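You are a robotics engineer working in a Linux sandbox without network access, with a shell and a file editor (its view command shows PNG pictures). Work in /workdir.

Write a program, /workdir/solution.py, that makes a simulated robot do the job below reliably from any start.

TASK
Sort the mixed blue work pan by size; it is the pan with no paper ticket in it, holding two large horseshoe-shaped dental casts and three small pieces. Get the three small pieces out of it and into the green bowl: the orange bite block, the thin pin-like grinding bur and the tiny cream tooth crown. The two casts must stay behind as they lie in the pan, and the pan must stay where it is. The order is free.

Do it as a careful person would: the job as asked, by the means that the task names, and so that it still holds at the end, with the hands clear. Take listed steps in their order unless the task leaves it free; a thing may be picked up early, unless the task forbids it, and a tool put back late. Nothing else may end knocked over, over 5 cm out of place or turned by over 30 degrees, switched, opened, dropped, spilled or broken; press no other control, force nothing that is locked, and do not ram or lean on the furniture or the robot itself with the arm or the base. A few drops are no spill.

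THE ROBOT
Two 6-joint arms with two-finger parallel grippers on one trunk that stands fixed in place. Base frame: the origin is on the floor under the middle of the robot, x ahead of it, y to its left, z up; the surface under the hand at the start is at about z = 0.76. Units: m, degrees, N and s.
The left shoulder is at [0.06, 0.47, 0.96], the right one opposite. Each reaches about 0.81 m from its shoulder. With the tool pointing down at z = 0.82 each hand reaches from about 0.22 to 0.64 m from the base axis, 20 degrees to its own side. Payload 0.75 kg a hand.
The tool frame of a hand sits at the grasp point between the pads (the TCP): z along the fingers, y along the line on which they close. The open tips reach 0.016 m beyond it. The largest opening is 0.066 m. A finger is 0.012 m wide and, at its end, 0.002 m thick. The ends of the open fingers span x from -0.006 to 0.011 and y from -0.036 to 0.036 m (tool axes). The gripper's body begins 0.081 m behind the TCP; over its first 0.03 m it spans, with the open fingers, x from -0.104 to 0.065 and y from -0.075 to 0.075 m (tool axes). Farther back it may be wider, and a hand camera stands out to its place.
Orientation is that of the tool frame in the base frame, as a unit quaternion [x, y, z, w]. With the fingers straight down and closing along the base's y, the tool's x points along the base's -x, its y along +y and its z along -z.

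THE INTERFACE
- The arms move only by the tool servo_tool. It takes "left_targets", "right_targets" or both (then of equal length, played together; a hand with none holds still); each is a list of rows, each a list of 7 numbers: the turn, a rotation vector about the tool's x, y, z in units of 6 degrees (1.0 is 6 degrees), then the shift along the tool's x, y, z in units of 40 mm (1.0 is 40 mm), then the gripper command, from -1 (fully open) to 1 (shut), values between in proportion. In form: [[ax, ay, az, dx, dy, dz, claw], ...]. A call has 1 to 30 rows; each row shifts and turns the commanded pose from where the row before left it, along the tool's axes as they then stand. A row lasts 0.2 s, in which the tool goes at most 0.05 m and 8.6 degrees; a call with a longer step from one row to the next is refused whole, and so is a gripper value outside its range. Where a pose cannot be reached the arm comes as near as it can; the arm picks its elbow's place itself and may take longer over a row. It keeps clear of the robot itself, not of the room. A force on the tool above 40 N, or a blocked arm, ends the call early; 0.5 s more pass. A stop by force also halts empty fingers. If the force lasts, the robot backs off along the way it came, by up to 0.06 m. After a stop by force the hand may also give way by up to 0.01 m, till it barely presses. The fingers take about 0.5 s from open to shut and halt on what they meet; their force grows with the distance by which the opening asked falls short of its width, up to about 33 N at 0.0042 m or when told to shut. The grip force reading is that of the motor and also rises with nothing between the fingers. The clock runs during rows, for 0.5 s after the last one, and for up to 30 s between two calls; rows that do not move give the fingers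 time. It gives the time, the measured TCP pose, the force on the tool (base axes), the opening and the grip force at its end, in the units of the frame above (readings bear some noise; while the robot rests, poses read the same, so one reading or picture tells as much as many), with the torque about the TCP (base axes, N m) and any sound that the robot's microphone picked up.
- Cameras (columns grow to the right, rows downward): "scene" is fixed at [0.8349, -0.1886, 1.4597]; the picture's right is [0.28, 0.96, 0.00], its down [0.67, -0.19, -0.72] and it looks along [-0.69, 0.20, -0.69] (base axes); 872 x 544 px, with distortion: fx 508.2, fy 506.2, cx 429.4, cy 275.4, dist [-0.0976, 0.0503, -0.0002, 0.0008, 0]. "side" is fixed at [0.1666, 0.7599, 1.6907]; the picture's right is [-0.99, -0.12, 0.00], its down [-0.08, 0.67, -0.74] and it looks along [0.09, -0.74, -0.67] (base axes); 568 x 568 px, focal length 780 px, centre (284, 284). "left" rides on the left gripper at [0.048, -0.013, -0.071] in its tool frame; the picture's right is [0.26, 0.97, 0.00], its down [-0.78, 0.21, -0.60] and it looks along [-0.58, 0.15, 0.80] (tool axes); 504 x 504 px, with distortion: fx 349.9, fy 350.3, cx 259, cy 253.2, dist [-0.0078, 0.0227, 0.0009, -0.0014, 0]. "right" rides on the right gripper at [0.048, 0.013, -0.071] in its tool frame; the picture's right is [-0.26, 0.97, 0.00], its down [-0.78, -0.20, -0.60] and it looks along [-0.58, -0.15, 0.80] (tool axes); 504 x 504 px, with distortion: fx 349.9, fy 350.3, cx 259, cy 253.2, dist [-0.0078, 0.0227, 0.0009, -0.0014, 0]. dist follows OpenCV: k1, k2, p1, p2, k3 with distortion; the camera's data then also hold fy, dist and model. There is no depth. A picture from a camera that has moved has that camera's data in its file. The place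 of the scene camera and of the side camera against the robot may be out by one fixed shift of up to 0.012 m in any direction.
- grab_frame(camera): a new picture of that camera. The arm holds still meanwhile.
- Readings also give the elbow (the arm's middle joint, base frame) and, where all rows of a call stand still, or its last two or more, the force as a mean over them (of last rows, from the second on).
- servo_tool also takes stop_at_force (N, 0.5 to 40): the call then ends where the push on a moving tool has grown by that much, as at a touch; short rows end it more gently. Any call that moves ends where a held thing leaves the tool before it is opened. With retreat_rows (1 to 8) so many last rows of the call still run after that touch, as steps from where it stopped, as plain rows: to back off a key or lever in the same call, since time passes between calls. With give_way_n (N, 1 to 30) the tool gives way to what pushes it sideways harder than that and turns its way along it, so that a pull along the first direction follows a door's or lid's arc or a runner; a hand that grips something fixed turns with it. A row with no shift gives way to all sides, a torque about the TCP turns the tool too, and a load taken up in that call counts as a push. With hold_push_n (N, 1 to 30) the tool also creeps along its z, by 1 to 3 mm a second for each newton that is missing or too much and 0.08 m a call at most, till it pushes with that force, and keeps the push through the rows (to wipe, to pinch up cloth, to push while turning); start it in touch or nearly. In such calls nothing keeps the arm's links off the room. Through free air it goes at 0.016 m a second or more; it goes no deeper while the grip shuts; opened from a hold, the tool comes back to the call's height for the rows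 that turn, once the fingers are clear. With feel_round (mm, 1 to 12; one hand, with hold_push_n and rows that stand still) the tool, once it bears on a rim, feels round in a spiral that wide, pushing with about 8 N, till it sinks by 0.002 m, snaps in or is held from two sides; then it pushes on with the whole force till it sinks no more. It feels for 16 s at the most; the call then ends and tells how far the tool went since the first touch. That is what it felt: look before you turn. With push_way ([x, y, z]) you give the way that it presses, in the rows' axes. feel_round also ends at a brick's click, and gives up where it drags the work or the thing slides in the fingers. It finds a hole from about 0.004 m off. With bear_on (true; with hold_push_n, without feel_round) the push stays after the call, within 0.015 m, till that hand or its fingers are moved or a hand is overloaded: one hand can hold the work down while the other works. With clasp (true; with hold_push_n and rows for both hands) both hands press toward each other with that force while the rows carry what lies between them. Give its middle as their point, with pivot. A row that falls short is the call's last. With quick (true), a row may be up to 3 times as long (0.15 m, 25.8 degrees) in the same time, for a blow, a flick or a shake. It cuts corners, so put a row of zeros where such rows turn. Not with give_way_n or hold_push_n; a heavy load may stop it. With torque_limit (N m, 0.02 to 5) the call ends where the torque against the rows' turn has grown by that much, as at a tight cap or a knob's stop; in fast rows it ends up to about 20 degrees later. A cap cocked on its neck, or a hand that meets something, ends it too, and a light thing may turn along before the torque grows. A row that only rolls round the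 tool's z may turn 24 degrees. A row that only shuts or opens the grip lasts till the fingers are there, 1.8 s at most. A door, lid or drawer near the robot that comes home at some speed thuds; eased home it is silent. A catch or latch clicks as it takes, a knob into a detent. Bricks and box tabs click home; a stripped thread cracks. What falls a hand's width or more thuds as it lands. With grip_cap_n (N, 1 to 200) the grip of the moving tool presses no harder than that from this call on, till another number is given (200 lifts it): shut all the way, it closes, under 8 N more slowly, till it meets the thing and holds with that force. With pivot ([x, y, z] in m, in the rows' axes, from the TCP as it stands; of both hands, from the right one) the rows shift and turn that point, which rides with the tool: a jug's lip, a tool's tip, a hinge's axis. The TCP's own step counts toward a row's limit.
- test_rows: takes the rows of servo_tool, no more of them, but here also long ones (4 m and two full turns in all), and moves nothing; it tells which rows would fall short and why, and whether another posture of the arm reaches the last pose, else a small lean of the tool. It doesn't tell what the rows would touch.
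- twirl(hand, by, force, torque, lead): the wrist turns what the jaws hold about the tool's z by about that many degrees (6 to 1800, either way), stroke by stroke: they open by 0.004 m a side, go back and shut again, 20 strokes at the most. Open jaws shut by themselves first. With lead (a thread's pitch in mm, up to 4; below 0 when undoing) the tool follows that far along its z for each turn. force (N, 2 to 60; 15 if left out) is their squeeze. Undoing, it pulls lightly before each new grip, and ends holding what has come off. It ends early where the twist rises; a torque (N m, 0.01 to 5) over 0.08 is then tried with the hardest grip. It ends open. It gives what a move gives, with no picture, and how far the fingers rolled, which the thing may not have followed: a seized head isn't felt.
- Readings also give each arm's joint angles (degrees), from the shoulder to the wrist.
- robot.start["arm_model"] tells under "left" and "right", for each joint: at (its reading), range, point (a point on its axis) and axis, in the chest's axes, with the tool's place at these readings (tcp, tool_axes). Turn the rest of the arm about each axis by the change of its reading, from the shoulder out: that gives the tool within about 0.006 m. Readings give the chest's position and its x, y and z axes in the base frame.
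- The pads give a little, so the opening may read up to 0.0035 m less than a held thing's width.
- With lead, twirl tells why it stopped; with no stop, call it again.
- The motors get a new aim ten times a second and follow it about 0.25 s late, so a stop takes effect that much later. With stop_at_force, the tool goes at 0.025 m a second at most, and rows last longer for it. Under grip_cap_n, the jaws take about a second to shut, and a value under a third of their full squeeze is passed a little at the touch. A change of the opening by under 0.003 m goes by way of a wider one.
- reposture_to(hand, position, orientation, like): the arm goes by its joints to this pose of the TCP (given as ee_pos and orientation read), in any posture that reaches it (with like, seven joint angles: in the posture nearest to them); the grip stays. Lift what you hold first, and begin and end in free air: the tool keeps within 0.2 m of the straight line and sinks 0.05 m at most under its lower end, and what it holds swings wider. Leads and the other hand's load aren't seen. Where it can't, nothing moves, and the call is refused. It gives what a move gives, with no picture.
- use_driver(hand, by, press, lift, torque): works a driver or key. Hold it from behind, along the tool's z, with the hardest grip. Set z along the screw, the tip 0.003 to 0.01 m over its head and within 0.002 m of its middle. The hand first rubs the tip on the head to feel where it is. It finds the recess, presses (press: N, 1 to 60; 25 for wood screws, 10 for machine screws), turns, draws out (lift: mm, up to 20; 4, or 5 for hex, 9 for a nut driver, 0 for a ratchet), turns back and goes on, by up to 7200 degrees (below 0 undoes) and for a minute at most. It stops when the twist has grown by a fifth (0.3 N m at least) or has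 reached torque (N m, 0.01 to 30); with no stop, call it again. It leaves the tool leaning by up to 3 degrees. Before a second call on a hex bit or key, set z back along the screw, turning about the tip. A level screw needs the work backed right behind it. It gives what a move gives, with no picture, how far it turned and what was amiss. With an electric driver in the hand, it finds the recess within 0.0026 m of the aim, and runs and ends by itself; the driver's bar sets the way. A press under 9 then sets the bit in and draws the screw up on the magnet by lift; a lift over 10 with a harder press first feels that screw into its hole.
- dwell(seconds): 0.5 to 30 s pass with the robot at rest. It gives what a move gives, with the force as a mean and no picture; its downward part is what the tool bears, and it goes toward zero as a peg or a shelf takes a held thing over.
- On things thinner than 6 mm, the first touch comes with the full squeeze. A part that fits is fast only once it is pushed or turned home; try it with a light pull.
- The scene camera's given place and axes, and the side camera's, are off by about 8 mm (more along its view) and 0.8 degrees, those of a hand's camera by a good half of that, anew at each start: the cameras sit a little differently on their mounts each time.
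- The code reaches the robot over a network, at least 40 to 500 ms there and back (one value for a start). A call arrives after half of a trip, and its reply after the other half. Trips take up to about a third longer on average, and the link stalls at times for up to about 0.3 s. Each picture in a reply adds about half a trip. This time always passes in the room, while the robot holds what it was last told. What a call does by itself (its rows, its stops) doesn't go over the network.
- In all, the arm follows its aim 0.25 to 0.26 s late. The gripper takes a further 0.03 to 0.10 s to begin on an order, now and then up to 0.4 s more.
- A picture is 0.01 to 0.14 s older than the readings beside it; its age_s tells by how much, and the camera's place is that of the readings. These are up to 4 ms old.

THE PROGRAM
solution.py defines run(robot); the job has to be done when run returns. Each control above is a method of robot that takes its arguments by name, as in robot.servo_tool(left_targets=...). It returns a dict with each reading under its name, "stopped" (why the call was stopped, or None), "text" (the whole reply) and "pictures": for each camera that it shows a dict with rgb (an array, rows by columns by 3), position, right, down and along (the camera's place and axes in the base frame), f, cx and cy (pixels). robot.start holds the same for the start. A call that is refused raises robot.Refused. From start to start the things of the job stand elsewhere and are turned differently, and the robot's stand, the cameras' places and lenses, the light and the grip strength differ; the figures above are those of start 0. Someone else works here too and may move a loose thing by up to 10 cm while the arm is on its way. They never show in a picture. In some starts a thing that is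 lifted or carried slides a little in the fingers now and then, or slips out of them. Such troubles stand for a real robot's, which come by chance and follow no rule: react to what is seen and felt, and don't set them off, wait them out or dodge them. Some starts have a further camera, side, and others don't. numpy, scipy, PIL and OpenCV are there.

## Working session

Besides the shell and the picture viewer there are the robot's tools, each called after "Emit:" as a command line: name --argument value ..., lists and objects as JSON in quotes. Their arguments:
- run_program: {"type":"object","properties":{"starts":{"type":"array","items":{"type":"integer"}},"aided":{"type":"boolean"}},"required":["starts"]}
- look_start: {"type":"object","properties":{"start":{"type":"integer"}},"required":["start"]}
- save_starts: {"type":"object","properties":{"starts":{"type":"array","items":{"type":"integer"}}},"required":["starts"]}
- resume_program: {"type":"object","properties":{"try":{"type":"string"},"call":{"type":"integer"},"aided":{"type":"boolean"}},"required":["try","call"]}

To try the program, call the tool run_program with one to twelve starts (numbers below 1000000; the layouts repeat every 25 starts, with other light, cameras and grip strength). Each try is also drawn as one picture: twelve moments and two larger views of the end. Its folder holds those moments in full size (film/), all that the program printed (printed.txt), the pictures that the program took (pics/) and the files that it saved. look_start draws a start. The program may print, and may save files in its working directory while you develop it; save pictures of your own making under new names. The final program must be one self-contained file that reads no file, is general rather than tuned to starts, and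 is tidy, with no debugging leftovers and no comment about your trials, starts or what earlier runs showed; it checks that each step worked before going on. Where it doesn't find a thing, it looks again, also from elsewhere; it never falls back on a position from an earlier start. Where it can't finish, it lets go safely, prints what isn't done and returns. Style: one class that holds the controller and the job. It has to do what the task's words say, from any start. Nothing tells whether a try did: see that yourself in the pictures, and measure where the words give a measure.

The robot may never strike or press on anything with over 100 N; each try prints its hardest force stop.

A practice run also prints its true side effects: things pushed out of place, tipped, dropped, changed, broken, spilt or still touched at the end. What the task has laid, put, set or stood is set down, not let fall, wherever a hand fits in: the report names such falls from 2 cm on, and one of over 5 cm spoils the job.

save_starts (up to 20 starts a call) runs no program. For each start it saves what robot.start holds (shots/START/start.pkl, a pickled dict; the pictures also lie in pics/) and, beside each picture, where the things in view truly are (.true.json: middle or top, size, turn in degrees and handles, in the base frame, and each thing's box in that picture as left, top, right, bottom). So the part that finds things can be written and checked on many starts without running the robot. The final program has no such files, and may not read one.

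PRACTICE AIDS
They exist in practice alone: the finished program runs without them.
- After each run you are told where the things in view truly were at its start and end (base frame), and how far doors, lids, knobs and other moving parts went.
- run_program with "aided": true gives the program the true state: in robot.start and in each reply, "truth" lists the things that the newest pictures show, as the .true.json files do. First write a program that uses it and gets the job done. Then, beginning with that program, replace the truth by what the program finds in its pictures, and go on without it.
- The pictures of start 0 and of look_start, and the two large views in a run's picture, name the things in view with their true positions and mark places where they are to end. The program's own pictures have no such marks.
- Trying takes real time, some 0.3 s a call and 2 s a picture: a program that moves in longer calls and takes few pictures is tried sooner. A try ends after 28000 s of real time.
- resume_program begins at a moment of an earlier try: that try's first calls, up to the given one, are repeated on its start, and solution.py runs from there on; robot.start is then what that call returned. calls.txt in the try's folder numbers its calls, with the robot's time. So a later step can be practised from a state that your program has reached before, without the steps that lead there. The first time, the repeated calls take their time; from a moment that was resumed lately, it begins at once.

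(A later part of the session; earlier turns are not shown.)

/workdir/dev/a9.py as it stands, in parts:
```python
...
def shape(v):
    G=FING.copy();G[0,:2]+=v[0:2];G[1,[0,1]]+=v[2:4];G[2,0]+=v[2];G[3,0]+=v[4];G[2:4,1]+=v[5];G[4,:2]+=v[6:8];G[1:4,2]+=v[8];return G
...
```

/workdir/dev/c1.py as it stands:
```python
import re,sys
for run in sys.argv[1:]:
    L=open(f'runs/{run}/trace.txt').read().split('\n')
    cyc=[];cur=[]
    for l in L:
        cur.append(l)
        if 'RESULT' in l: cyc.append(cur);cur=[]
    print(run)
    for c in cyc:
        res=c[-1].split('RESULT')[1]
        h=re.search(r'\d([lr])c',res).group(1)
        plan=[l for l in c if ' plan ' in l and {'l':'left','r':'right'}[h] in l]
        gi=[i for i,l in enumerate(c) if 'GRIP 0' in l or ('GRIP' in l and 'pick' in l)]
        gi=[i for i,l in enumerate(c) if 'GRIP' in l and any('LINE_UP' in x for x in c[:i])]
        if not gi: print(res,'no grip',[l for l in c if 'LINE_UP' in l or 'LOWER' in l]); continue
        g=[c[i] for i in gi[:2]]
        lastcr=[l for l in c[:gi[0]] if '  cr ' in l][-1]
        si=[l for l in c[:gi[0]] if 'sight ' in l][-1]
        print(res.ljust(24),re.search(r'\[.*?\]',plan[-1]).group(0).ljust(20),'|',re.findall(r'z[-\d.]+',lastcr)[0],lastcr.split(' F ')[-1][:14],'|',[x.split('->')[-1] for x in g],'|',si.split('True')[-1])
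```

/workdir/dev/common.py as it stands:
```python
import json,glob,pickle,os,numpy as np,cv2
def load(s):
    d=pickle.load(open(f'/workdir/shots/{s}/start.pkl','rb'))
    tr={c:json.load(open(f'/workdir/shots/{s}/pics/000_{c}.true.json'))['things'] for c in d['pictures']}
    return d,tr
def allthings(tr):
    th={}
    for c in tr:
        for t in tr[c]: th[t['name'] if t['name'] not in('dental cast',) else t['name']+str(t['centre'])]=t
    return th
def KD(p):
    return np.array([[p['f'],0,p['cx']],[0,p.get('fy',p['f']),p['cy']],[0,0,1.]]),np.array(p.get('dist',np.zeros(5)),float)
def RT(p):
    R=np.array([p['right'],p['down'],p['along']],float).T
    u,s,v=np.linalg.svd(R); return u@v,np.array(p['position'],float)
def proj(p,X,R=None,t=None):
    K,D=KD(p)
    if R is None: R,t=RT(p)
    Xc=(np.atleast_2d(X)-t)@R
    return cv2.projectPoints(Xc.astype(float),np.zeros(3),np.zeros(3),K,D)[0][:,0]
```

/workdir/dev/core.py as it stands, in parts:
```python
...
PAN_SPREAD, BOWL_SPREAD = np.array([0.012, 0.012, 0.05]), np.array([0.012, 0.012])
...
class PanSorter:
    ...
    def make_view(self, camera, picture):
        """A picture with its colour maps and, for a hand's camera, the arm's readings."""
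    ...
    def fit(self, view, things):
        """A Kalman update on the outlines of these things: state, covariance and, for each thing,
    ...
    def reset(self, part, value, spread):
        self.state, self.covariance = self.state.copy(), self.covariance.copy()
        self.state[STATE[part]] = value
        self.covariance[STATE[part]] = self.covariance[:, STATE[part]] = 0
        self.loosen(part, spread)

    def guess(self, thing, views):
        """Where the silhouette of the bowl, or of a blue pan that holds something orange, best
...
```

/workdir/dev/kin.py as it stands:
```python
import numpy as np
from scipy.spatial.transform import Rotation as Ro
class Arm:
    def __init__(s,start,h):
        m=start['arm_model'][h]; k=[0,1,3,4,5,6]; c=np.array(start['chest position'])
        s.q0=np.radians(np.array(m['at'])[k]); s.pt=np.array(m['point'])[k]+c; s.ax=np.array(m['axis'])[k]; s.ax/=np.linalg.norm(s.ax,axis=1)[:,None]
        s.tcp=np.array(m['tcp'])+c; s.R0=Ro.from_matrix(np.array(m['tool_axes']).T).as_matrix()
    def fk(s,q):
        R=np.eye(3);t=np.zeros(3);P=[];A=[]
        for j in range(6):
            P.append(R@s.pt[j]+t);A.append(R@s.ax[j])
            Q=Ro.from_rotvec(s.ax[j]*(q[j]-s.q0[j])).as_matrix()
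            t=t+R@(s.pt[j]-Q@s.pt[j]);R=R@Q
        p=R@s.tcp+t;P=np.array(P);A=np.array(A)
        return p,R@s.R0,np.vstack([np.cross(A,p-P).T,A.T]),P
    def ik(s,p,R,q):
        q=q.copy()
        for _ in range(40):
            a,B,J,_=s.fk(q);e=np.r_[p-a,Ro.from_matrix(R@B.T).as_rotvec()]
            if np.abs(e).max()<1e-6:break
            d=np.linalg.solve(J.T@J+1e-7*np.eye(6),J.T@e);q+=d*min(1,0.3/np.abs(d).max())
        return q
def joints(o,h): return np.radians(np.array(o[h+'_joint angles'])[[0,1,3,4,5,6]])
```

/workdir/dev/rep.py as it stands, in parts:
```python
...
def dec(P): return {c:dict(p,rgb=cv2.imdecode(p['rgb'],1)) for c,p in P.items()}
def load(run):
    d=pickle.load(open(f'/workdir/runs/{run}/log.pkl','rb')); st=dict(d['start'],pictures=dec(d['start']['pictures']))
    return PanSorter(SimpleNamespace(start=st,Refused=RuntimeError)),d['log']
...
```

```bash
cd /workdir; cat > dev/c2.py <<'E'
import sys; sys.path.insert(0,'dev')
from rep import *
j,log=load(sys.argv[1])
for i,e in enumerate(log):
    if e['kw'].get('grip_cap_n')==6:
        h='left' if 'left_targets' in e['kw'] else 'right'
        print(i+1,[(x['kw'].get('grip_cap_n'),x['o'][h+'_grip_width'],x['o'][h+'_grip_force'],round(x['o']['time_s']-log[i-1]['o']['time_s'],1)) for x in log[i:i+5] if x['call']=='servo_tool'])
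E
python3 dev/c2.py 012_start11; python3 dev/c2.py 012_start13;  python3 dev/c2.py 012_start17; python3 dev/c1.py 012_start13
```

```text
63 [(6, 0.0014, 22.3, 2.0), (200, 0.0014, 22.7, 3.6), (None, 0.0014, 22.0, 5.4), (None, 0.0014, 22.8, 7.3), (None, 0.0014, 22.0, 9.1)]
122 [(6, 0.002, 5.9, 2.2), (200, 0.002, 5.7, 3.8), (200, 0.0133, 0.1, 5.2), (None, 0.0137, 0.1, 8.3), (None, 0.0661, 0.0, 13.0)]
232 [(6, 0.0023, 3.7, 2.0), (200, 0.0023, 4.0, 3.6), (None, 0.0019, 3.9, 5.4), (None, 0.0019, 3.9, 7.6), (None, 0.0657, 0.0, 11.4)]
260 [(6, 0.003, 8.4, 2.2), (200, 0.0024, 32.8, 3.8), (None, 0.0024, 33.4, 5.6), (None, 0.0024, 32.8, 7.6), (None, 0.0024, 33.4, 9.4)]
315 [(6, 0.0262, 6.2, 2.6), (200, 0.0256, 32.4, 4.2), (None, 0.0256, 32.0, 6.0), (None, 0.0256, 32.3, 8.0), (None, 0.0256, 32.2, 9.6)]
379 [(6, 0.0012, 14.2, 2.2), (200, 0.0012, 13.8, 3.8), (200, 0.0143, 0.1, 5.0), (None, 0.0144, 0.1, 7.8), (None, 0.0658, 0.0, 10.0)]
427 [(6, 0.0014, 19.4, 2.2), (200, 0.0014, 19.3, 3.8), (None, 0.0014, 19.3, 5.6), (None, 0.0014, 18.9, 7.5), (None, 0.0014, 19.1, 9.5)]
496 [(6, 0.0018, 7.5, 2.0), (200, 0.0018, 7.7, 3.6), (200, 0.0136, 0.1, 4.8), (None, 0.0136, 0.1, 7.7), (None, 0.0655, 0.1, 11.9)]
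554 [(6, 0.0015, 15.1, 2.2), (200, 0.0015, 14.9, 3.8), (None, 0.0015, 15.4, 5.7), (None, 0.0015, 15.1, 7.6), (None, 0.0015, 15.0, 9.2)]
622 [(6, 0.0016, 8.5, 2.2), (200, 0.0012, 33.4, 3.9), (None, 0.0012, 33.4, 5.7), (None, 0.0012, 33.4, 7.6), (None, 0.0012, 32.8, 9.7)]
688 [(6, 0.0017, 6.8, 2.2), (200, 0.0017, 6.6, 3.8), (200, 0.0138, 0.2, 5.2), (None, 0.0138, 0.0, 8.1), (None, 0.0138, 0.0, 11.2)]
73 [(6, 0.0018, 7.7, 2.0), (200, 0.0012, 22.3, 3.5), (None, 0.0012, 22.0, 5.3), (None, 0.0012, 21.3, 7.2), (None, 0.0012, 22.1, 8.4)]
143 [(6, 0.002, 4.6, 2.0), (200, 0.002, 4.0, 3.5), (None, 0.002, 4.5, 5.3), (None, 0.002, 4.3, 7.2), (None, 0.002, 4.6, 8.8)]
213 [(6, 0.0017, 6.3, 2.0), (200, 0.0017, 6.3, 3.5), (None, 0.0017, 6.1, 5.3), (None, 0.0017, 6.4, 7.2), (None, 0.0017, 6.2, 9.0)]
294 [(6, 0.0015, 7.5, 2.1), (200, 0.0015, 7.8, 3.7), (None, 0.0015, 7.6, 5.5), (None, 0.0015, 7.7, 7.4), (None, 0.0015, 7.5, 8.6)]
363 [(6, 0.0017, 10.7, 2.2), (200, 0.0017, 10.6, 3.8), (None, 0.0017, 11.2, 5.5), (None, 0.0017, 10.9, 7.4), (None, 0.0017, 11.2, 8.6)]
436 [(6, 0.002, 7.3, 2.0), (200, 0.002, 7.0, 3.5), (None, 0.0015, 6.4, 5.3), (None, 0.0015, 6.6, 7.2), (None, 0.0015, 7.4, 8.4)]
501 [(6, 0.0022, 5.9, 2.2), (200, 0.0022, 5.4, 3.8), (None, 0.0022, 6.0, 5.6), (None, 0.0022, 6.0, 7.4), (None, 0.0022, 5.6, 9.2)]
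571 [(6, 0.0017, 7.6, 2.3), (200, 0.0011, 22.0, 3.9), (None, 0.0011, 21.7, 5.7), (None, 0.0011, 22.6, 7.6), (None, 0.0011, 22.2, 8.9)]
638 [(6, 0.0017, 8.6, 2.0), (200, 0.0017, 8.1, 3.6), (None, 0.0017, 8.3, 5.3), (None, 0.0017, 8.6, 7.2), (None, 0.0017, 8.1, 8.6)]
702 [(6, 0.0018, 8.1, 2.3), (200, 0.0016, 22.4, 3.9), (None, 0.0016, 22.4, 5.7), (None, 0.0016, 21.7, 7.5), (None, 0.0016, 21.9, 8.7)]
765 [(6, 0.0016, 7.4, 2.2), (200, 0.0012, 22.8, 3.7), (None, 0.0012, 21.5, 5.5), (None, 0.0012, 22.0, 7.4), (None, 0.0012, 22.1, 8.6)]
835 [(6, 0.0013, 11.6, 2.0), (200, 0.0013, 12.2, 3.5), (None, 0.0013, 12.2, 5.3), (None, 0.0013, 11.6, 7.2), (None, 0.0013, 11.8, 8.4)]
61 [(6, 0.0013, 12.7, 2.2), (200, 0.0013, 12.7, 3.8), (200, 0.0146, 0.0, 5.7), (None, 0.0147, 0.1, 8.6), (None, 0.0659, 0.0, 10.2)]
113 [(6, 0.0019, 5.7, 2.1), (200, 0.0019, 5.8, 3.7), (200, 0.0137, 0.0, 5.5), (None, 0.0137, 0.1, 8.4), (None, 0.0661, 0.2, 10.3)]
165 [(6, 0.0016, 8.6, 2.3), (200, 0.001, 32.6, 4.0), (None, 0.001, 33.3, 5.8), (None, 0.001, 33.1, 8.0), (None, 0.001, 33.0, 10.9)]
225 [(6, 0.0019, 12.5, 2.0), (200, 0.0019, 11.8, 3.7), (None, 0.0019, 12.5, 5.5), (None, 0.0019, 12.0, 7.6), (None, 0.0019, 11.5, 9.2)]
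286 [(6, 0.0017, 9.1, 2.2), (200, 0.001, 32.7, 3.9), (None, 0.001, 32.8, 5.7), (None, 0.001, 33.0, 7.7), (None, 0.001, 32.7, 9.6)]
352 [(6, 0.0019, 6.3, 2.0), (200, 0.0019, 6.6, 3.6), (200, 0.0133, 0.2, 5.3), (None, 0.0137, 0.1, 8.3), (None, 0.066, 0.0, 10.6)]
405 [(6, 0.0017, 8.2, 2.2), (200, 0.001, 32.8, 3.9), (None, 0.001, 33.3, 5.7), (None, 0.001, 33.0, 7.7), (None, 0.001, 32.9, 9.9)]
469 [(6, 0.0019, 10.6, 2.3), (200, 0.0019, 11.0, 3.9), (None, 0.0019, 10.6, 5.9), (None, 0.0019, 10.5, 7.9), (None, 0.0019, 11.1, 9.5)]
537 [(6, 0.002, 7.8, 2.2), (200, 0.002, 8.1, 3.9), (None, 0.002, 7.6, 5.7), (None, 0.002, 8.0, 7.7), (None, 0.002, 8.3, 9.1)]
594 [(6, 0.0003, 5.3, 2.2), (200, 0.0003, 5.6, 3.8), (200, 0.0141, 0.0, 5.7), (None, 0.0142, 0.1, 8.6), (None, 0.0142, 0.0, 9.8)]
658 [(6, 0.0017, 11.7, 2.1), (200, 0.0017, 11.4, 3.7), (None, 0.0017, 11.1, 5.6), (None, 0.0017, 11.4, 7.5), (None, 0.0017, 11.2, 9.0)]
726 [(6, 0.0015, 8.3, 2.1), (200, 0.0011, 33.0, 3.7), (None, 0.001, 33.0, 5.5), (None, 0.001, 32.8, 7.5), (None, 0.001, 32.9, 9.0)]
012_start13
 bu0rc6:ok pan5          [179.0   5.0  -4.0]  | z3.6 [-1 -1 10] w 0 | [' (0.0012, 21.8)', ' (0.0082, 0.0)'] |  [-13.5  56.0] m0.76 err [-0.5  1.0]
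 bu1rc4:ok               [ 73.0 -20.0  -2.0]  | z5.2 [ 8  8  8] w 0 | [' (0.0018, 7.7)', ' (0.0012, 22.3)'] |  [ 26.0  62.6] m0.73 err [-1.0  1.6]
 bu0rc2:ok pan5          [ 69.0 -20.0   0.0]  | z5.2 [ 1  2  7] w 0 | [' (0.0008, 21.8)', ' (0.0082, 0.1)'] |  [ 16.8  47.1] m0.82 err [-0.4  1.8]
 bu1rc3:ok               [ 70.0 -15.0   4.0]  | z4.6 [-2 -3 10] w 0 | [' (0.002, 4.6)', ' (0.002, 4.0)'] |  [-7.6 52.2] m0.78 err [ 1.2 -0.4]
 bu0rc3:ok               [ 58.0 -25.0   2.0]  | z5.0 [ -9 -10   8]  | [' (0.0011, 21.6)', ' (0.0083, 0.0)'] |  [ 29.3  62.0] m0.88 err [ 1.5 -2.0]
 bu1rc4:ok               [ 68.0 -15.0   2.0]  | z3.8 [-3 -4  8] w 0 | [' (0.0017, 6.3)', ' (0.0017, 6.3)'] |  [-4.9 46.8] m0.83 err [ 0.9 -1.2]
 bu0rc4:ok               [ 91.0 -20.0  -0.0]  | z4.2 [-11 -12  11]  | [' (0.0012, 22.1)', ' (0.0085, 0.1)'] |  [  2.0  59.9] m0.86 err [ 0.1 -1.2]
 bu1rc3:ok pan5          [ 67.0 -20.0  -2.0]  | z4.7 [-13 -13   9]  | [' (0.0015, 7.5)', ' (0.0015, 7.8)'] |  [ 30.6  45.3] m0.73 err [-0.4 -2.7]
 bu0rc3:ok               [ 64.0 -15.0   2.0]  | z4.0 [-2 -3  8] w 0 | [' (0.0011, 21.9)', ' (0.0083, 0.1)'] |  [-7.6 50.8] m0.78 err [ 1.2  0.1]
 bu1rc4:ok               [ 84.0 -20.0   2.0]  | z4.8 [-14 -14   8]  | [' (0.0017, 10.7)', ' (0.0017, 10.6)'] |  [-5.0 46.3] m0.75 err [ 0.8 -0.6]
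 bu0lc2:LOST@391         [-99.0 -15.0   0.0]  | z3.3 [-15  18   8]  | [' (0.0005, 22.0)'] |  [-25.0  61.8] m0.81 err [-1.0  0.8]
 bu1lc1:ok               [-94.0 -15.0   0.0]  | z3.8 [ 2 -2  8] w 0 | [' (0.002, 7.3)', ' (0.002, 7.0)'] |  [-20.9  63.2] m0.79 err [-1.0  0.8]
 bu0lc2:ok pan5          [-98.0 -15.0   2.0]  | z3.8 [-13  16   8]  | [' (0.0014, 22.1)', ' (0.0083, 0.1)'] |  [-15.0  62.9] m0.80 err [-0.0  1.6]
 bu1lc3:ok               [-79.0 -15.0   2.0]  | z4.6 [-6  6  7] w 0 | [' (0.0022, 5.9)', ' (0.0022, 5.4)'] |  [ 21.3  70.1] m0.81 err [ 0.3  1.1]
 bu0lc3:ok               [-61.0 -20.0  -2.0]  | z5.4 [ 0  0  7] w 0 | [' (0.0012, 21.9)', ' (0.0083, 0.1)'] |  [  7.0  52.9] m0.80 err [ 1.0 -1.2]
 bu1lc1:ok               [-89.0 -15.0  -0.0]  | z3.9 [-9 10 11] w 0 | [' (0.0017, 7.6)', ' (0.0011, 22.0)'] |  [-16.7  68.4] m0.81 err [ 1.3 -0.6]
 bu0lc2:ok pan5          [-84.0 -20.0   0.0]  | z5.2 [ 3 -3  8] w 0 | [' (0.001, 21.7)', ' (0.0086, 0.0)'] |  [  4.0  59.5] m0.77 err [ 2.0  1.5]
 bu1lc2:ok               [-74.0 -20.0  -2.0]  | z4.9 [-15  18   8]  | [' (0.0017, 8.6)', ' (0.0017, 8.1)'] |  [-2.0 47.8] m0.79 err [ 1.9 -0.1]
 bu0lc2:ok               [-85.0 -20.0   0.0]  | z5.1 [ 0  0  9] w 0 | [' (0.0019, 22.1)', ' (0.0094, 0.0)'] |  [-8.0 54.3] m0.80 err [ 1.0 -0.7]
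 bu1lc2:ok               [-51.0 -15.0  -2.0]  | z5.3 [-15  19   8]  | [' (0.0018, 8.1)', ' (0.0016, 22.4)'] |  [  6.9  64.3] m0.77 err [ 0.1 -2.9]
 bu0lc2:ok               [-62.0 -15.0  -2.0]  | z5.1 [ 3 -4  8] w 0 | [' (0.0016, 21.9)', ' (0.0083, 0.0)'] |  [-3.7 66.7] m0.82 err [ 1.5 -1.2]
 bu1lc2:ok pan5          [-85.0 -15.0   2.0]  | z4.8 [ 1  0  7] w 0 | [' (0.0016, 7.4)', ' (0.0012, 22.8)'] |  [-13.3  70.4] m0.79 err [ 1.0 -0.4]
 bu0lc5:ok pan5          [-99.0 -20.0  -2.0]  | z5.8 [-3  4  9] w 0 | [' (0.0013, 22.0)', ' (0.0084, 0.0)'] |  [-32.0  60.2] m0.85 err [ 2.1 -0.6]
 bu1lc4:ok               [-70.0 -20.0   0.0]  | z5.3 [-9 11  8] w 0 | [' (0.0013, 11.6)', ' (0.0013, 12.2)'] |  [ 18.7  50.0] m0.86 err [ 0.6  0.7]
```

```bash
cd /workdir; awk '$1>=404 && $1<=422' runs/012_start13/trace.txt | cut -c1-190; python3 - <<'E'
import sys; sys.path.insert(0,'dev')
from rep import *
j,log=load('012_start13')
for e in log:
    if e['o'].get('stopped'): print(e['o']['text'][:700])
E
awk '$1>=160 && $1<=178' runs/012_start11/trace.txt | cut -c1-190
```

```text
404 743.9   cr l z6.3 ask [-0.5  0.3 -1.5] got [-0.1 -0.1 -0.3] F [-11  12   4] w 0.014
405 744.9   cr l z5.1 ask [-0.5  0.3 -1.5] got [-0.4  0.0 -1.2] F [-9 10  5] w 0.014
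406 745.8   cr l z3.8 ask [-0.2  0.3 -1.5] got [-0.5  0.1 -1.4] F [-14  14   4] w 0.014
407 746.8   cr l z3.5 ask [ 0.2  0.2 -1.5] got [-0.0 -0.0 -0.3] F [-13  15   5] w 0.0139
408 747.8   cr l z3.4 ask [ 0.0  0.0 -1.5] got [ 0.1  0.0 -0.0] F [-15  16   7] w 0.0142
409 748.8   cr l z3.3 ask [ 0.0  0.0 -1.5] got [ 0.1 -0.1 -0.1] F [-15  18   8] w 0.0141
409 748.8 LOWER left 0.008 -> True
410 750.5 GRIP left -> (0.0005, 22.0)
411 750.5 STOP stopped in row 3 (left hand): the held thing left the tool; the commanded pose is now the measured one
411 751.6   mv l pick/go z7.6 err [ -1.4  -8.3 -35.7] rot0.7 F [ 4 -4  2] w 0.0
411 751.6 PICK bur left -> True
411 751.6 RESULT bu0lc2:LOST@391
412 754.4   mv l search_pan/rise/go z104.8 err [-1.3 -1.8 -0.2] rot0.5 F [ 2  0 -7] w 0.0
413 758.1   mv l search_pan/fly_to/go z108.0 err [ 0.5  0.7  3.0] rot0.4 F [-17  24  -3] w 0.0653
414 758.1   look {'pan': (25, 25), 'bowl': (0, 0)}
414 758.1   sight bur False False False err False
414 758.1   sight crown True [   0.1  102.4] m0.82 err [-0.7  1.4]
414 758.1   sight bite block True [-3.9  0.9] m0.93 err [-0.9 -0.1]
415 767.0   mv l search_pan/fly_to/go z110.2 err [ 2.1 -2.8  5.2] rot1.0 F [ 0  3  5] w 0.0653
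416 768.2   mv l search_pan/fly_to/go z104.4 err [-1.3 -0.3 -0.6] rot0.1 F [ 3 -3  4] w 0.0653
417 768.2   look {'pan': (34, 36), 'bowl': (9, 9)}
417 768.2   sight bur True [-21.7  62.4] m0.65 err [-1.8  0.1]
417 768.2   sight crown False False False err False
417 768.2   sight bite block True [-4.0  0.5] m0.90 err [-1.0 -0.6]
417 768.2 SEARCH_PAN left bur -> True
417 768.2   plan bur left 0.014 0.0 [-94.0 -15.0   0.0] cost 1.4 room 13 st 0.916
417 768.2   plan bur right 0.014 0.0 [ 86.0 -15.0   4.0] cost 5.7 room 10 st 0.954
418 781.0   mv l pick/fly_to/go z103.4 err [-2.5  0.3 -1.6] rot0.2 F [-17  18  -1] w 0.0144
419 783.0   mv l pick/line_up/go z43.7 err [ 0.3 -0.1  0.8] rot0.4 F [ 4 -6  5] w 0.0144
420 783.0   look {'pan': (14, 15), 'bowl': (0, 0)}
420 783.0   sight bur True [-20.5  64.3] m0.79 err [-0.6  1.9]
421 787.4   mv l pick/line_up/go z27.2 err [-2.6  0.5 -1.0] rot0.4 F [-16  20   4] w 0.0144
422 788.4   cr l z22.7 ask [ 1.8 -0.4 -6.6] got [ 2.6 -0.7 -4.6] F [-8  8  2] w 0.0144
time_s: 751.6
left_ee_pos: [0.4302, 0.009, 0.7824]
left_orientation: [0.769, 0.63, -0.074, 0.08]
left_ft_force: [4.3, -4.0, 2.4]
left_wrist_torque: [0.33, 0.15, -0.07]
left_grip_width: 0.0
left_grip_force: 17.2
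left_joint angles: [48.3, 54.8, 0.0, 56.1, 10.1, 60.6, -57.4]
left_elbow: [0.2458, 0.2603, 1.0851]
right_ee_pos: [0.2113, -0.3397, 0.9387]
right_orientation: [0.026, 1.0, 0.012, 0.004]
right_ft_force: [0.6, 0.9, 2.3]
right_wrist_torque: [-0.25, 0.33, -0.07]
right_grip_width: 0.0659
right_grip_force: 0.2
right_joint angles: [40.0, -26.6, 0.0, 139.4, 0.9, 66.0, 42.6]
right_elbow: [-0.0016, -0.5219, 1.2537]
left joints allow a turn about the tool's z of: [110.0, -230.0]
chest position: [
160 313.9   mv l search_pan/rise/go z105.3 err [-0.2 -0.1  0.3] rot0.2 F [-2  4 -9] w 0.0101
161 318.4   mv l search_pan/fly_to/go z104.3 err [-1.3 -0.3 -0.7] rot0.4 F [ 16 -19  -2] w 0.0657
162 318.4   look {'pan': (25, 26), 'bowl': (0, 0)}
162 318.4   sight bur True [  3.4  47.4] m0.80 err [ 0.4  0.4]
162 318.4   sight crown True [   0.6  102.0] m0.81 err [ 1.6  1.0]
162 318.4   sight bite block True [ 0.6  2.4] m0.93 err [-0.4 -0.6]
162 318.4 SEARCH_PAN left bur -> True
162 318.4   plan bur left 0.014 0.0 [-108.0   -5.0    0.0] cost 1.1 room 12 st 0.839
162 318.4   plan bur right 0.014 0.0 [ 72.0 -30.0   4.0] cost 10.1 room 6 st 0.925
163 332.9   mv l pick/fly_to/go z106.2 err [-1.9  0.3  1.2] rot0.3 F [-17  15  -2] w 0.0134
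164 334.9   mv l pick/line_up/go z44.6 err [ 0.3  1.3  1.4] rot0.1 F [ 4 -4  6] w 0.0134
165 334.9   look {'pan': (14, 14), 'bowl': (0, 0)}
165 334.9   sight bur True [  3.7  49.2] m0.81 err [ 0.7  2.2]
166 340.4   cr l z29.6 ask [ -0.6  -2.8 -17.3] got [  0.4  -2.3 -14.7] F [-4  5  4] w 0.0134
167 341.5   cr l z20.6 ask [-0.9 -1.2 -8.5] got [-1.6 -2.0 -9.0] F [-6  6  5] w 0.0134
168 342.5   cr l z18.3 ask [ 0.2  0.2 -3.1] got [ 0.6 -0.5 -2.3] F [-5  5  5] w 0.0134
169 343.5   cr l z17.2 ask [-0.2  0.5 -1.7] got [ 1.0  0.5 -1.0] F [ 1  0  5] w 0.0134
170 344.5   cr l z13.8 ask [-0.9  0.2 -1.5] got [-1.7  1.5 -3.4] F [-11  11   2] w 0.0134
170 344.5 LOWER left -> False
173 344.5 SURVEY_BENCH ['pan'] [namespace(camera='left', picture={'position': array([ 0.4,  0.2,  0.9]), 'right': array([ 1.0,  0.0, -0.1]), 'down': array([ 0.1, -0.7,  0.7]), 'along': array
173 344.5   look {'pan': (0, 0), 'bowl': (0, 0)}
173 344.5   sight bur False False False err False
173 344.5 LINE_UP bur left -> False
173 344.5 PICK bur left -> False
173 344.5 RESULT bu1lc1:F@162
174 355.2   mv l search_pan/rise/go z103.6 err [ 1.1  0.0 -1.4] rot0.4 F [-19  23  -3] w 0.0134
175 359.3   mv l search_pan/fly_to/go z103.9 err [-1.1 -0.3 -1.1] rot0.3 F [-16  23  -4] w 0.0662
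176 359.3   look {'pan': (23, 25), 'bowl': (0, 0)}
176 359.3   sight bur True [   3.6  121.7] m0.69 err [  0.6  74.7]
176 359.3   sight crown False False False err False
176 359.3   sight bite block True [  1.4  75.4] m0.90 err [  0.4  72.4]
176 359.3 SEARCH_PAN left bur -> True
176 359.3   plan bur left 0.014 0.0 [-120.0    5.0    0.0] cost 3.9 room 7 st 0.861
176 359.3   plan bur right 0.014 0.0 [ 72.0 -30.0   4.0] cost 10.3 room 6 st 0.926
177 373.3   mv l pick/fly_to/go z102.4 err [-0.6  1.1 -2.6] rot0.3 F [ 15 -20  -2] w 0.014
178 375.8   mv l pick/line_up/go z44.0 err [-0.3 -1.0  0.7] rot0.3 F [ 4 -5  4] w 0.014
```

```bash
cd /workdir; export OMP_NUM_THREADS=1; cat > dev/c3.py <<'E'
import sys; sys.path.insert(0,'dev')
from rep import *
j,log=load(sys.argv[1]); ims=[]
for i in map(int,sys.argv[2:]):
    e=log[i-1]; c=e['kw']['camera']; im=dec(e['o']['pictures'])[c]['rgb'][...,::-1]
    print(i,c,e['state'][:5],[ (t['name'],t['centre'],t.get('yaw')) for t in e['o'].get('truth') or [] if t['name'] in('blue work pan','green mixing bowl')])
    ims.append(cv2.resize(im,None,fx=504/im.shape[0],fy=504/im.shape[0]))
cv2.imwrite('dev/m1.png',np.hstack(ims))
E
python3 dev/c3.py 012_start11 171 172 173; awk '$1>=178 && $1<=240' runs/012_start11/trace.txt | grep -v ' cr \| mv ' | cut -c1-150
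```

```text
171 left [0.40286345 0.04117351 6.28708409 0.25995978 0.07969093] [('green mixing bowl', [0.262, 0.08, 0.803], -90.0), ('blue work pan', [0.404, 0.043, 0.797], 0.0)]
172 scene [0.40286177 0.04119952 6.28706792 0.25995792 0.07971913] [('green mixing bowl', [0.262, 0.08, 0.803], -90.0), ('blue work pan', [0.404, 0.043, 0.797], 0.0)]
173 side [0.40286177 0.04119952 6.28706792 0.25995792 0.07971913] [('green mixing bowl', [0.262, 0.08, 0.803], -90.0), ('blue work pan', [0.404, 0.043, 0.797], 0.0)]
179 375.8   look {'pan': (1, 7), 'bowl': (0, 0)}
179 375.8   sight bur True [   3.3  119.9] m0.86 err [  0.3  72.9]
184 385.7 LOWER left -> False
185 385.7   look {'pan': (0, 3), 'bowl': (0, 0)}
185 385.7   sight bur True [   3.3  119.9] m0.86 err [  0.3  72.9]
185 385.7 LINE_UP bur left -> True
193 398.0 LOWER left 0.008 -> True
194 399.6 GRIP left -> (0.001, 32.7)
195 401.4 PICK bur left -> True
203 413.1 LOWER left -> True
204 414.5 GRIP left 0.009000000000000001 -> (0.0081, 0.1)
206 417.7 RESULT bu0lc4:ok
209 424.1   look {'pan': (23, 24), 'bowl': (0, 0)}
209 424.1   sight bur True [ 26.6  51.5] m0.83 err [-0.4 71.5]
209 424.1   sight crown False False False err False
209 424.1   sight bite block True [-1.6 73.8] m0.89 err [  0.4  70.8]
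209 424.1 SEARCH_PAN left bur -> True
209 424.1   plan bur left 0.014 0.0 [-95.0 -10.0   2.0] cost 6.2 room 5 st 0.912
209 424.1   plan bur right 0.014 0.0 [ 96.0 -10.0  -6.0] cost 10.7 room 5 st 0.948
214 439.2 SURVEY_BENCH ['pan'] [namespace(camera='left', picture={'position': array([ 0.4,  0.1,  0.9]), 'right': array([ 1.0,  0.2, -0.1]), 'down': a
214 439.2   look {'pan': (12, 12), 'bowl': (0, 0)}
214 439.2   sight bur True [ 26.9 -20.5] m0.70 err [-0.1 -0.5]
221 454.4 LOWER left -> False
222 454.4   look {'pan': (10, 10), 'bowl': (0, 0)}
222 454.4   sight bur True [ 27.0 -21.5] m0.81 err [ 0.0 -1.5]
222 454.4 LINE_UP bur left -> True
231 468.1 LOWER left 0.008 -> True
232 470.1 GRIP left -> (0.0023, 3.7)
233 471.7 GRIP left -> (0.0023, 4.0)
234 473.5 PICK bur left -> True
234 473.5 RESULT bu1lc6:LOST@209 pan5
237 479.5   look {'pan': (31, 32), 'bowl': (0, 0)}
237 479.5   sight bur True [-21.5 -35.4] m0.90 err [ 0.5 -0.4]
237 479.5   sight crown True [   0.1  102.4] m0.80 err [ 1.1  1.4]
237 479.5   sight bite block True [-2.9  3.5] m0.93 err [ 0.1  0.5]
237 479.5 SEARCH_PAN left bur -> True
239 494.3   look {'pan': (28, 29), 'bowl': (0, 0)}
239 494.3   sight bur True [-21.6 -35.4] m0.89 err [ 0.4 -0.4]
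239 494.3   sight crown True [ -0.1 102.5] m0.81 err [ 0.9  1.5]
239 494.3   sight bite block True [-3.0  3.5] m0.93 err [-0.0  0.5]
239 494.3 SEARCH_PAN left bur -> True
239 494.3   plan bur left 0.014 -0.003 [-163.0    0.0    2.0] cost 3.7 room 9 st 0.915
239 494.3   plan bur right 0.014 0.0 [-163.0    5.0   -2.0] cost 5.0 room 7 st 0.917
```

View /workdir/dev/m1.png

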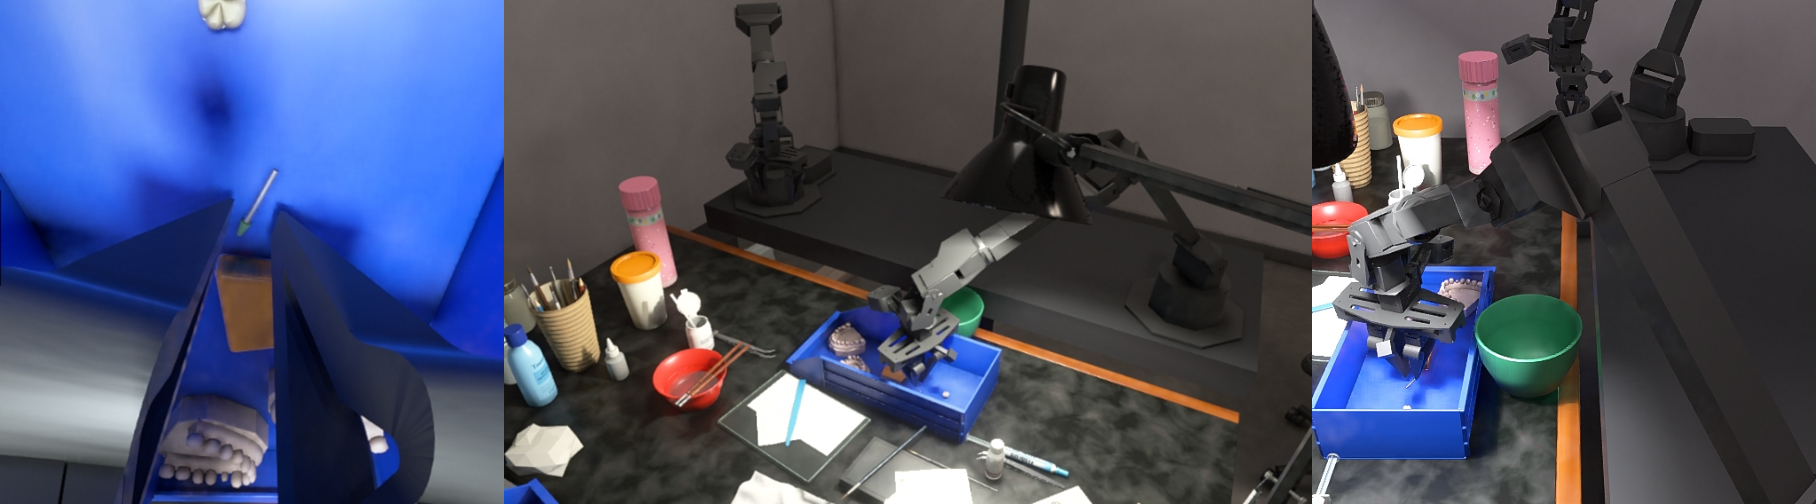

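```bash
cd /workdir; export OMP_NUM_THREADS=1; cat > dev/c4.py <<'E'
import sys; sys.path.insert(0,'dev')
from rep import *
np.set_printoptions(precision=3,suppress=True)
j,log=load('012_start11')
e=log[170]; j.reading=e['reading']; j.state=e['state'].copy(); j.covariance=e['cov'].copy()
v=j.make_view('left',dec(e['o']['pictures'])['left'])
print(j.fit(v,['pan','bowl'])[2])
V=[j.make_view(c,dec(log[i]['o']['pictures'])[c]) for i,c in ((171,'scene'),(172,'side'))]
print('guess',j.guess('pan',V),j.guess('pan',V+[v]),j.guess('pan',V[:1]),j.guess('pan',V[1:]))
for w in V: print(j.fit(w,['pan'])[2])
s0,c0=j.state.copy(),j.covariance.copy()
for dy in (0,-.03,-.072,.03):
    j.state,j.covariance=s0,c0; j.reset('pan',s0[:3]+(0,dy,0),PAN_SPREAD)
    for w in V+[v]:
        s,c,sup=j.fit(w,['pan']); print(dy,w.camera,sup,s[:3]); j.state,j.covariance=s,c
E
python3 dev/c4.py
```

```text
{'pan': (np.int64(5), 15), 'bowl': (0, 0)}
guess [ 0.402  0.044 -0.011] [ 0.397 -0.023 -0.051] [0.396 0.041 6.274] [0.487 0.124 1.525]
{'pan': (np.int64(101), 125)}
{'pan': (np.int64(64), 124)}
0 scene {'pan': (np.int64(103), 125)} [0.402 0.043 6.28 ]
0 side {'pan': (np.int64(64), 124)} [0.403 0.043 6.286]
0 left {'pan': (np.int64(5), 14)} [0.403 0.042 6.286]
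-0.03 scene {'pan': (np.int64(102), 125)} [0.401 0.041 6.279]
-0.03 side {'pan': (np.int64(64), 124)} [0.402 0.041 6.285]
-0.03 left {'pan': (np.int64(3), 14)} [0.402 0.041 6.285]
-0.072 scene {'pan': (np.int64(20), 125)} [ 0.401 -0.03   6.278]
-0.072 side {'pan': (np.int64(38), 138)} [ 0.402 -0.032  6.283]
-0.072 left {'pan': (0, 0)} [ 0.402 -0.032  6.283]
0.03 scene {'pan': (np.int64(101), 125)} [0.403 0.045 6.281]
0.03 side {'pan': (np.int64(64), 124)} [0.404 0.045 6.286]
0.03 left {'pan': (np.int64(5), 14)} [0.404 0.044 6.287]
```

```bash
cd /workdir; export OMP_NUM_THREADS=1; ls runs | tr '\n' ' '; cat > dev/c5.py <<'E'
import sys,glob,pickle,itertools; sys.path.insert(0,'dev')
for f in sorted(glob.glob('runs/00[6-9]*/log.pkl')+glob.glob('runs/01[01]*/log.pkl')):
    log=pickle.load(open(f,'rb'))['log']; S=[]
    for e in log:
        if e['call']!='servo_tool' or 'holds' not in e: continue
        for h,n in e['holds'].items():
            if n: S.append((n,e['o'][h+'_grip_width'],e['o'][h+'_grip_force']))
    print(f[5:17],' | '.join(f"{n[:2]} {min(x[1] for x in g)*1e3:.1f}-{max(x[1] for x in g)*1e3:.1f} {min(x[2] for x in g):.0f}-{max(x[2] for x in g):.0f}" for n,g in ((n,list(g)) for n,g in itertools.groupby(S,key=lambda x:x[0]))))
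E
python3 dev/c5.py
```

```text
003_start1 004_start2 004_start26 004_start5 005_start1 006_start0 006_start2 006_start4 006_start5 007_start5 008_start5 009_start10 009_start3 009_start5 010_start10 010_start6 010_start7 010_start8 011_start11 011_start12 011_start6 011_start8 011_start9 012_start11 012_start13 012_start17 006_start0/l bi 25.2-25.7 15-16 | bu 1.1-1.1 32-33 | cr 8.7-8.7 17-17
006_start2/l bi 25.1-25.1 16-17 | bu 1.0-1.0 33-34 | cr 9.0-9.1 15-16
006_start4/l bi 25.3-25.3 13-14 | bu 1.6-1.6 24-24 | cr 9.2-10.7 11-12
006_start5/l bi 25.3-25.3 16-16 | cr 11.5-11.5 11-12
009_start10/ bi 25.3-25.3 16-16 | bu 0.9-0.9 33-34 | cr 10.5-10.5 14-16
009_start3/l bi 25.2-25.2 14-14 | bu 1.2-1.2 23-24 | cr 8.8-9.3 12-12
009_start5/l bi 25.1-25.1 16-17 | bu 2.3-2.3 33-33 | cr 10.6-10.6 14-15
010_start10/ cr 10.4-10.4 16-16 | bi 25.2-25.2 16-16 | bu 0.9-0.9 33-34
010_start6/l bu 1.1-1.1 33-33 | cr 9.3-10.8 11-14
010_start7/l cr 9.1-9.1 15-16 | bi 25.2-25.2 12-13 | bu 1.1-1.1 32-34
010_start8/l bu 0.9-0.9 33-33 | cr 8.6-8.6 15-17
011_start11/ cr 10.4-10.4 16-17 | bi 25.4-25.4 12-13
011_start12/ bu 0.8-0.8 33-34 | cr 9.1-9.2 12-12 | bi 25.0-25.0 12-13
011_start6/l bu 1.1-1.1 33-34 | cr 10.5-10.5 16-18 | bi 25.0-25.0 15-16
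011_start8/l bu 2.5-2.5 33-34 | cr 9.1-9.1 11-11 | bi 25.5-25.6 12-16
011_start9/l bu 1.1-1.1 21-22 | cr 11.0-11.0 10-11 | bi 25.2-25.2 13-14
```

```bash
cd /workdir; cat dev/t_mock.py; cat dev/lamp.py | head -40; cat runs/012_start11/printed.txt | cut -c1-600; python3 - <<'E'
import json
d=json.load(open('shots/0/pics/000_scene.true.json')) if 0 else None
import glob
f=glob.glob('shots/11/**/*scene*.true.json',recursive=True)[0]
d=json.load(open(f))
for t in (d if isinstance(d,list) else d.get('things',d)): print({k:v for k,v in t.items() if k in('name','centre','size','yaw','top')})
E
```

```text
"""perfect follower: checks paths against the lamp and the joint limits"""
import sys; sys.path.insert(0,'dev')
from common import load,allthings
from core import *
from kin import Arm,joints
from lamp import *
import traceback
class Mock(PanSorter):
    def survey_bench(s,things,views=()): return True
    def look(s,h): return None
    def map_casts(s,v): pass
    def find_block(s,*a): return None
    def sight(s,v,n): s.spots[n]=SimpleNamespace(place=np.array({'bite block':(0.001,0),'bur':(-.011,.055),'crown':(0,.1)}[n]),angle=np.pi/2*(n!='bur'));return True
    def still_holds(s,h): return True
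    def touch_down(s,h,d): return True
    def grip(s,h,o,f=0): s.arms[h].opening=o;return 0,0
    def send(s,*a,**k): return None
    def rows_through(s,h,C):
        s.rows+=len(PanSorter.rows_through(s,h,C))+2.5;tag=[f.name for f in traceback.extract_stack()];tag=[t for t in tag if t in('park','bring','search_pan','pick','put','check_bowl')][-1]
        for q in C:
            s.clear[tag]=min(s.clear.get(tag,999),round(arm_clear(s.A[h],q,s.LP)*1e3));s.q7=max(s.q7,abs(np.degrees(q[5])));s.qlim=[np.minimum(s.qlim[0],q),np.maximum(s.qlim[1],q)]
        return []
    def inverse(s,h,T,q):
        s.last=PanSorter.inverse(s,h,T,q);return s.last
    def move(s,h,*T,**k):
        rj=s.read_joints;n=[0]
        def fake(hh):
            n[0]+=1;return rj(hh)
        PanSorter.move(s,h,*T,**k);q=s.last;P=s.forward(h,q)[0];s.reading=dict(s.reading);a=s.arms[h];a.band=DEAD_BAND*.01;a.slack=-SAG*0
        s.reading[h+'_joint angles']=np.degrees(np.insert(q,2,0));s.reading[h+'_ee_pos']=P[:3,3];s.reading[h+'_orientation']=Rotation.from_matrix(P[:3,:3]).as_quat()
    def pick(s,n,h):
        g=s.plan_grasp(n,h);s.txt+=f" | {h[0]} {Rotation.from_matrix(g.pose[:3,:3]@DOWN[:3,:3]).as_euler('ZYX',degrees=True).round().astype(int)} r{g.room*1e3:.0f} s{s.stretch(h,g.pose):.2f}";return PanSorter.pick(s,n,h)
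for st in map(int,sys.argv[1:]):
    d,tr=load(st);th=allthings(tr);P=th['blue work pan'];j=Mock(SimpleNamespace(start=d,Refused=KeyboardInterrupt));j.clear={};j.q7=0;j.txt='';j.rows=0;j.qlim=[9,-9]
    j.state[:3]=[*P['centre'][:2],np.radians(P['yaw'])];j.state[3:5]=th['green mixing bowl']['centre'][:2];j.LP=lamp_points(np.array(th['lamp head']['centre']),j.state[2]);j.A={h:Arm(d,h) for h in HANDS}
    c0=min(round(arm_clear(j.A[h],joints(d,h),j.LP)*1e3) for h in HANDS)
    j.sort();j.park(j.working_hand);print(st,'start',c0,j.clear,'q7 %.0f'%j.q7,'elbow',np.degrees([j.qlim[0][2],j.qlim[1][2]]).round(),'t %.0f'%(j.rows*.2),j.txt)
import numpy as np
from scipy.spatial.transform import Rotation as Ro
def lamp_points(head,yaw):
    a=np.linspace(0,2*np.pi,60);Rl=Ro.from_rotvec([0.0686,-0.504,0]);P=[]
    for h,r in((0,.092),(.02,.083),(.04,.072),(.06,.06),(.08,.045),(.1,.03),(.13,.028),(.16,.028)):
        P.append(np.array([0.0325,-0.0016,-0.078])+Rl.apply(np.c_[r*np.cos(a),r*np.sin(a),0*a+h]))
    return Ro.from_rotvec([0,0,yaw]).apply(np.vstack(P))+head
def arm_clear(arm,q,LP):
    p,R,_,P=arm.fk(q);best=1
    for a,b,r in((P[1],P[2],.03),(P[2],P[3],.025),(P[3],P[4],.033),(P[4],P[5],.03),(p+R@[-.06,0,-.125],p+R@[-.08,0,-.115],.028),(p+R@[0,-.055,-.1],p+R@[0,.055,-.1],.03)):
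        s=np.clip((LP-a)@(b-a)/((b-a)@(b-a)),0,1);best=min(best,np.linalg.norm(LP-a-s[:,None]*(b-a),axis=1).min()-r)
    return best
Not in the bowl: bur, crown, bite block
t 1329.2 calls 693 ['PICK bur left -> False', 'PICK bur left -> False', 'LINE_UP bur left -> False', 'PICK bur left -> False', 'PICK bur left -> False', 'PICK bur left -> False']
bu0lc0:ok bu1lc1:ok bu0lc0:F@80 bu1lc1:F@104 bu0lc1:ok bu1lc1:F@162 bu0lc4:ok bu1lc6:LOST@209 pan5 bu:noplan bu1lc4:ok pan8 bu0lc0:F@275 bu1lc13:ok bu0lc0:ok pan7 bu1lc0:F@362 bu0lc0:F@384 pan7 bu1lc2:ok bu0lc0:ok pan5 bu1lc0:F@479 bu0lc0:ok bu1lc1:ok bu0lc0:ok bu1lc2:ok pan5 bu0lc1:ok bu1lc1:F@671
{'name': 'bite block', 'centre': [0.406, 0.04, 0.769], 'size': [0.05, 0.026, 0.012], 'yaw': -90.0}
{'name': 'green mixing bowl', 'centre': [0.262, 0.08, 0.803], 'size': [0.128, 0.125, 0.085], 'yaw': -90.0}
{'name': 'grinding bur', 'centre': [0.392, 0.095, 0.764], 'size': [0.004, 0.003, 0.027], 'yaw': -90.0}
{'name': 'porcelain crown', 'centre': [0.405, 0.14, 0.768], 'size': [0.01, 0.01, 0.01], 'yaw': -90.0}
{'name': 'dental cast', 'centre': [0.375, -0.079, 0.777], 'size': [0.071, 0.063, 0.028], 'yaw': 61.0}
{'name': 'dental cast', 'centre': [0.439, -0.025, 0.777], 'size': [0.071, 0.063, 0.028], 'yaw': -79.0}
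{'name': 'lamp head', 'centre': [0.423, 0.24, 1.257]}
{'name': 'lamp button', 'centre': [0.407, 0.2, 1.302]}
{'name': 'blue work pan', 'centre': [0.405, 0.04, 0.797], 'size': [0.155, 0.33, 0.075], 'yaw': 0.0}
{'name': 'blue spatula', 'centre': [0.558, -0.055, 0.771], 'size': [0.145, 0.012, 0.004], 'yaw': 26.0}
{'name': 'paper tissue', 'centre': [0.545, -0.042, 0.768]}
{'name': 'lid', 'centre': [0.509, 0.272, 0.82], 'size': [0.019, 0.019, 0.014], 'yaw': -115.0}
{'name': 'locking tweezers leaf', 'centre': [0.468, -0.255, 0.768]}
{'name': 'syringe plunger', 'centre': [0.468, 0.235, 0.767]}
{'name': 'locking tweezers', 'centre': [0.464, -0.252, 0.761], 'size': [0.155, 0.017, 0.001], 'yaw': 89.0}
{'name': 'paper tissue', 'centre': [0.57, -0.057, 0.769]}
```

```bash
cd /workdir; ls -la src solution.py; cat dev/kin.py | head -30; cat dev/common.py | head -30; cp -r src dev/src_v2
```

```text
-rw-r--r-- 1 agent agent 75466 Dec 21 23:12 solution.py

src:
total 84
drwxr-xr-x 2 agent agent  4096 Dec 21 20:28 .
drwxr-xr-x 8 agent agent  4096 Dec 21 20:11 ..
-rw-r--r-- 1 agent agent 10686 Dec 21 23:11 p0_head.py
-rw-r--r-- 1 agent agent  3860 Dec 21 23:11 p1_kin.py
-rw-r--r-- 1 agent agent 19068 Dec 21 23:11 p2_est.py
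-rw-r--r-- 1 agent agent  6737 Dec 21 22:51 p3_det.py
-rw-r--r-- 1 agent agent 16857 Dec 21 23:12 p4_move.py
-rw-r--r-- 1 agent agent  9753 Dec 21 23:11 p5_job.py
import numpy as np
from scipy.spatial.transform import Rotation as Ro
class Arm:
    def __init__(s,start,h):
        m=start['arm_model'][h]; k=[0,1,3,4,5,6]; c=np.array(start['chest position'])
        s.q0=np.radians(np.array(m['at'])[k]); s.pt=np.array(m['point'])[k]+c; s.ax=np.array(m['axis'])[k]; s.ax/=np.linalg.norm(s.ax,axis=1)[:,None]
        s.tcp=np.array(m['tcp'])+c; s.R0=Ro.from_matrix(np.array(m['tool_axes']).T).as_matrix()
    def fk(s,q):
        R=np.eye(3);t=np.zeros(3);P=[];A=[]
        for j in range(6):
            P.append(R@s.pt[j]+t);A.append(R@s.ax[j])
            Q=Ro.from_rotvec(s.ax[j]*(q[j]-s.q0[j])).as_matrix()
            t=t+R@(s.pt[j]-Q@s.pt[j]);R=R@Q
        p=R@s.tcp+t;P=np.array(P);A=np.array(A)
        return p,R@s.R0,np.vstack([np.cross(A,p-P).T,A.T]),P
    def ik(s,p,R,q):
        q=q.copy()
        for _ in range(40):
            a,B,J,_=s.fk(q);e=np.r_[p-a,Ro.from_matrix(R@B.T).as_rotvec()]
            if np.abs(e).max()<1e-6:break
            d=np.linalg.solve(J.T@J+1e-7*np.eye(6),J.T@e);q+=d*min(1,0.3/np.abs(d).max())
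        return q
def joints(o,h): return np.radians(np.array(o[h+'_joint angles'])[[0,1,3,4,5,6]])
import json,glob,pickle,os,numpy as np,cv2
def load(s):
    d=pickle.load(open(f'/workdir/shots/{s}/start.pkl','rb'))
    tr={c:json.load(open(f'/workdir/shots/{s}/pics/000_{c}.true.json'))['things'] for c in d['pictures']}
    return d,tr
def allthings(tr):
    th={}
    for c in tr:
        for t in tr[c]: th[t['name'] if t['name'] not in('dental cast',) else t['name']+str(t['centre'])]=t
    return th
def KD(p):
    return np.array([[p['f'],0,p['cx']],[0,p.get('fy',p['f']),p['cy']],[0,0,1.]]),np.array(p.get('dist',np.zeros(5)),float)
def RT(p):
    R=np.array([p['right'],p['down'],p['along']],float).T
    u,s,v=np.linalg.svd(R); return u@v,np.array(p['position'],float)
def proj(p,X,R=None,t=None):
    K,D=KD(p)
    if R is None: R,t=RT(p)
    Xc=(np.atleast_2d(X)-t)@R
    return cv2.projectPoints(Xc.astype(float),np.zeros(3),np.zeros(3),K,D)[0][:,0]
```

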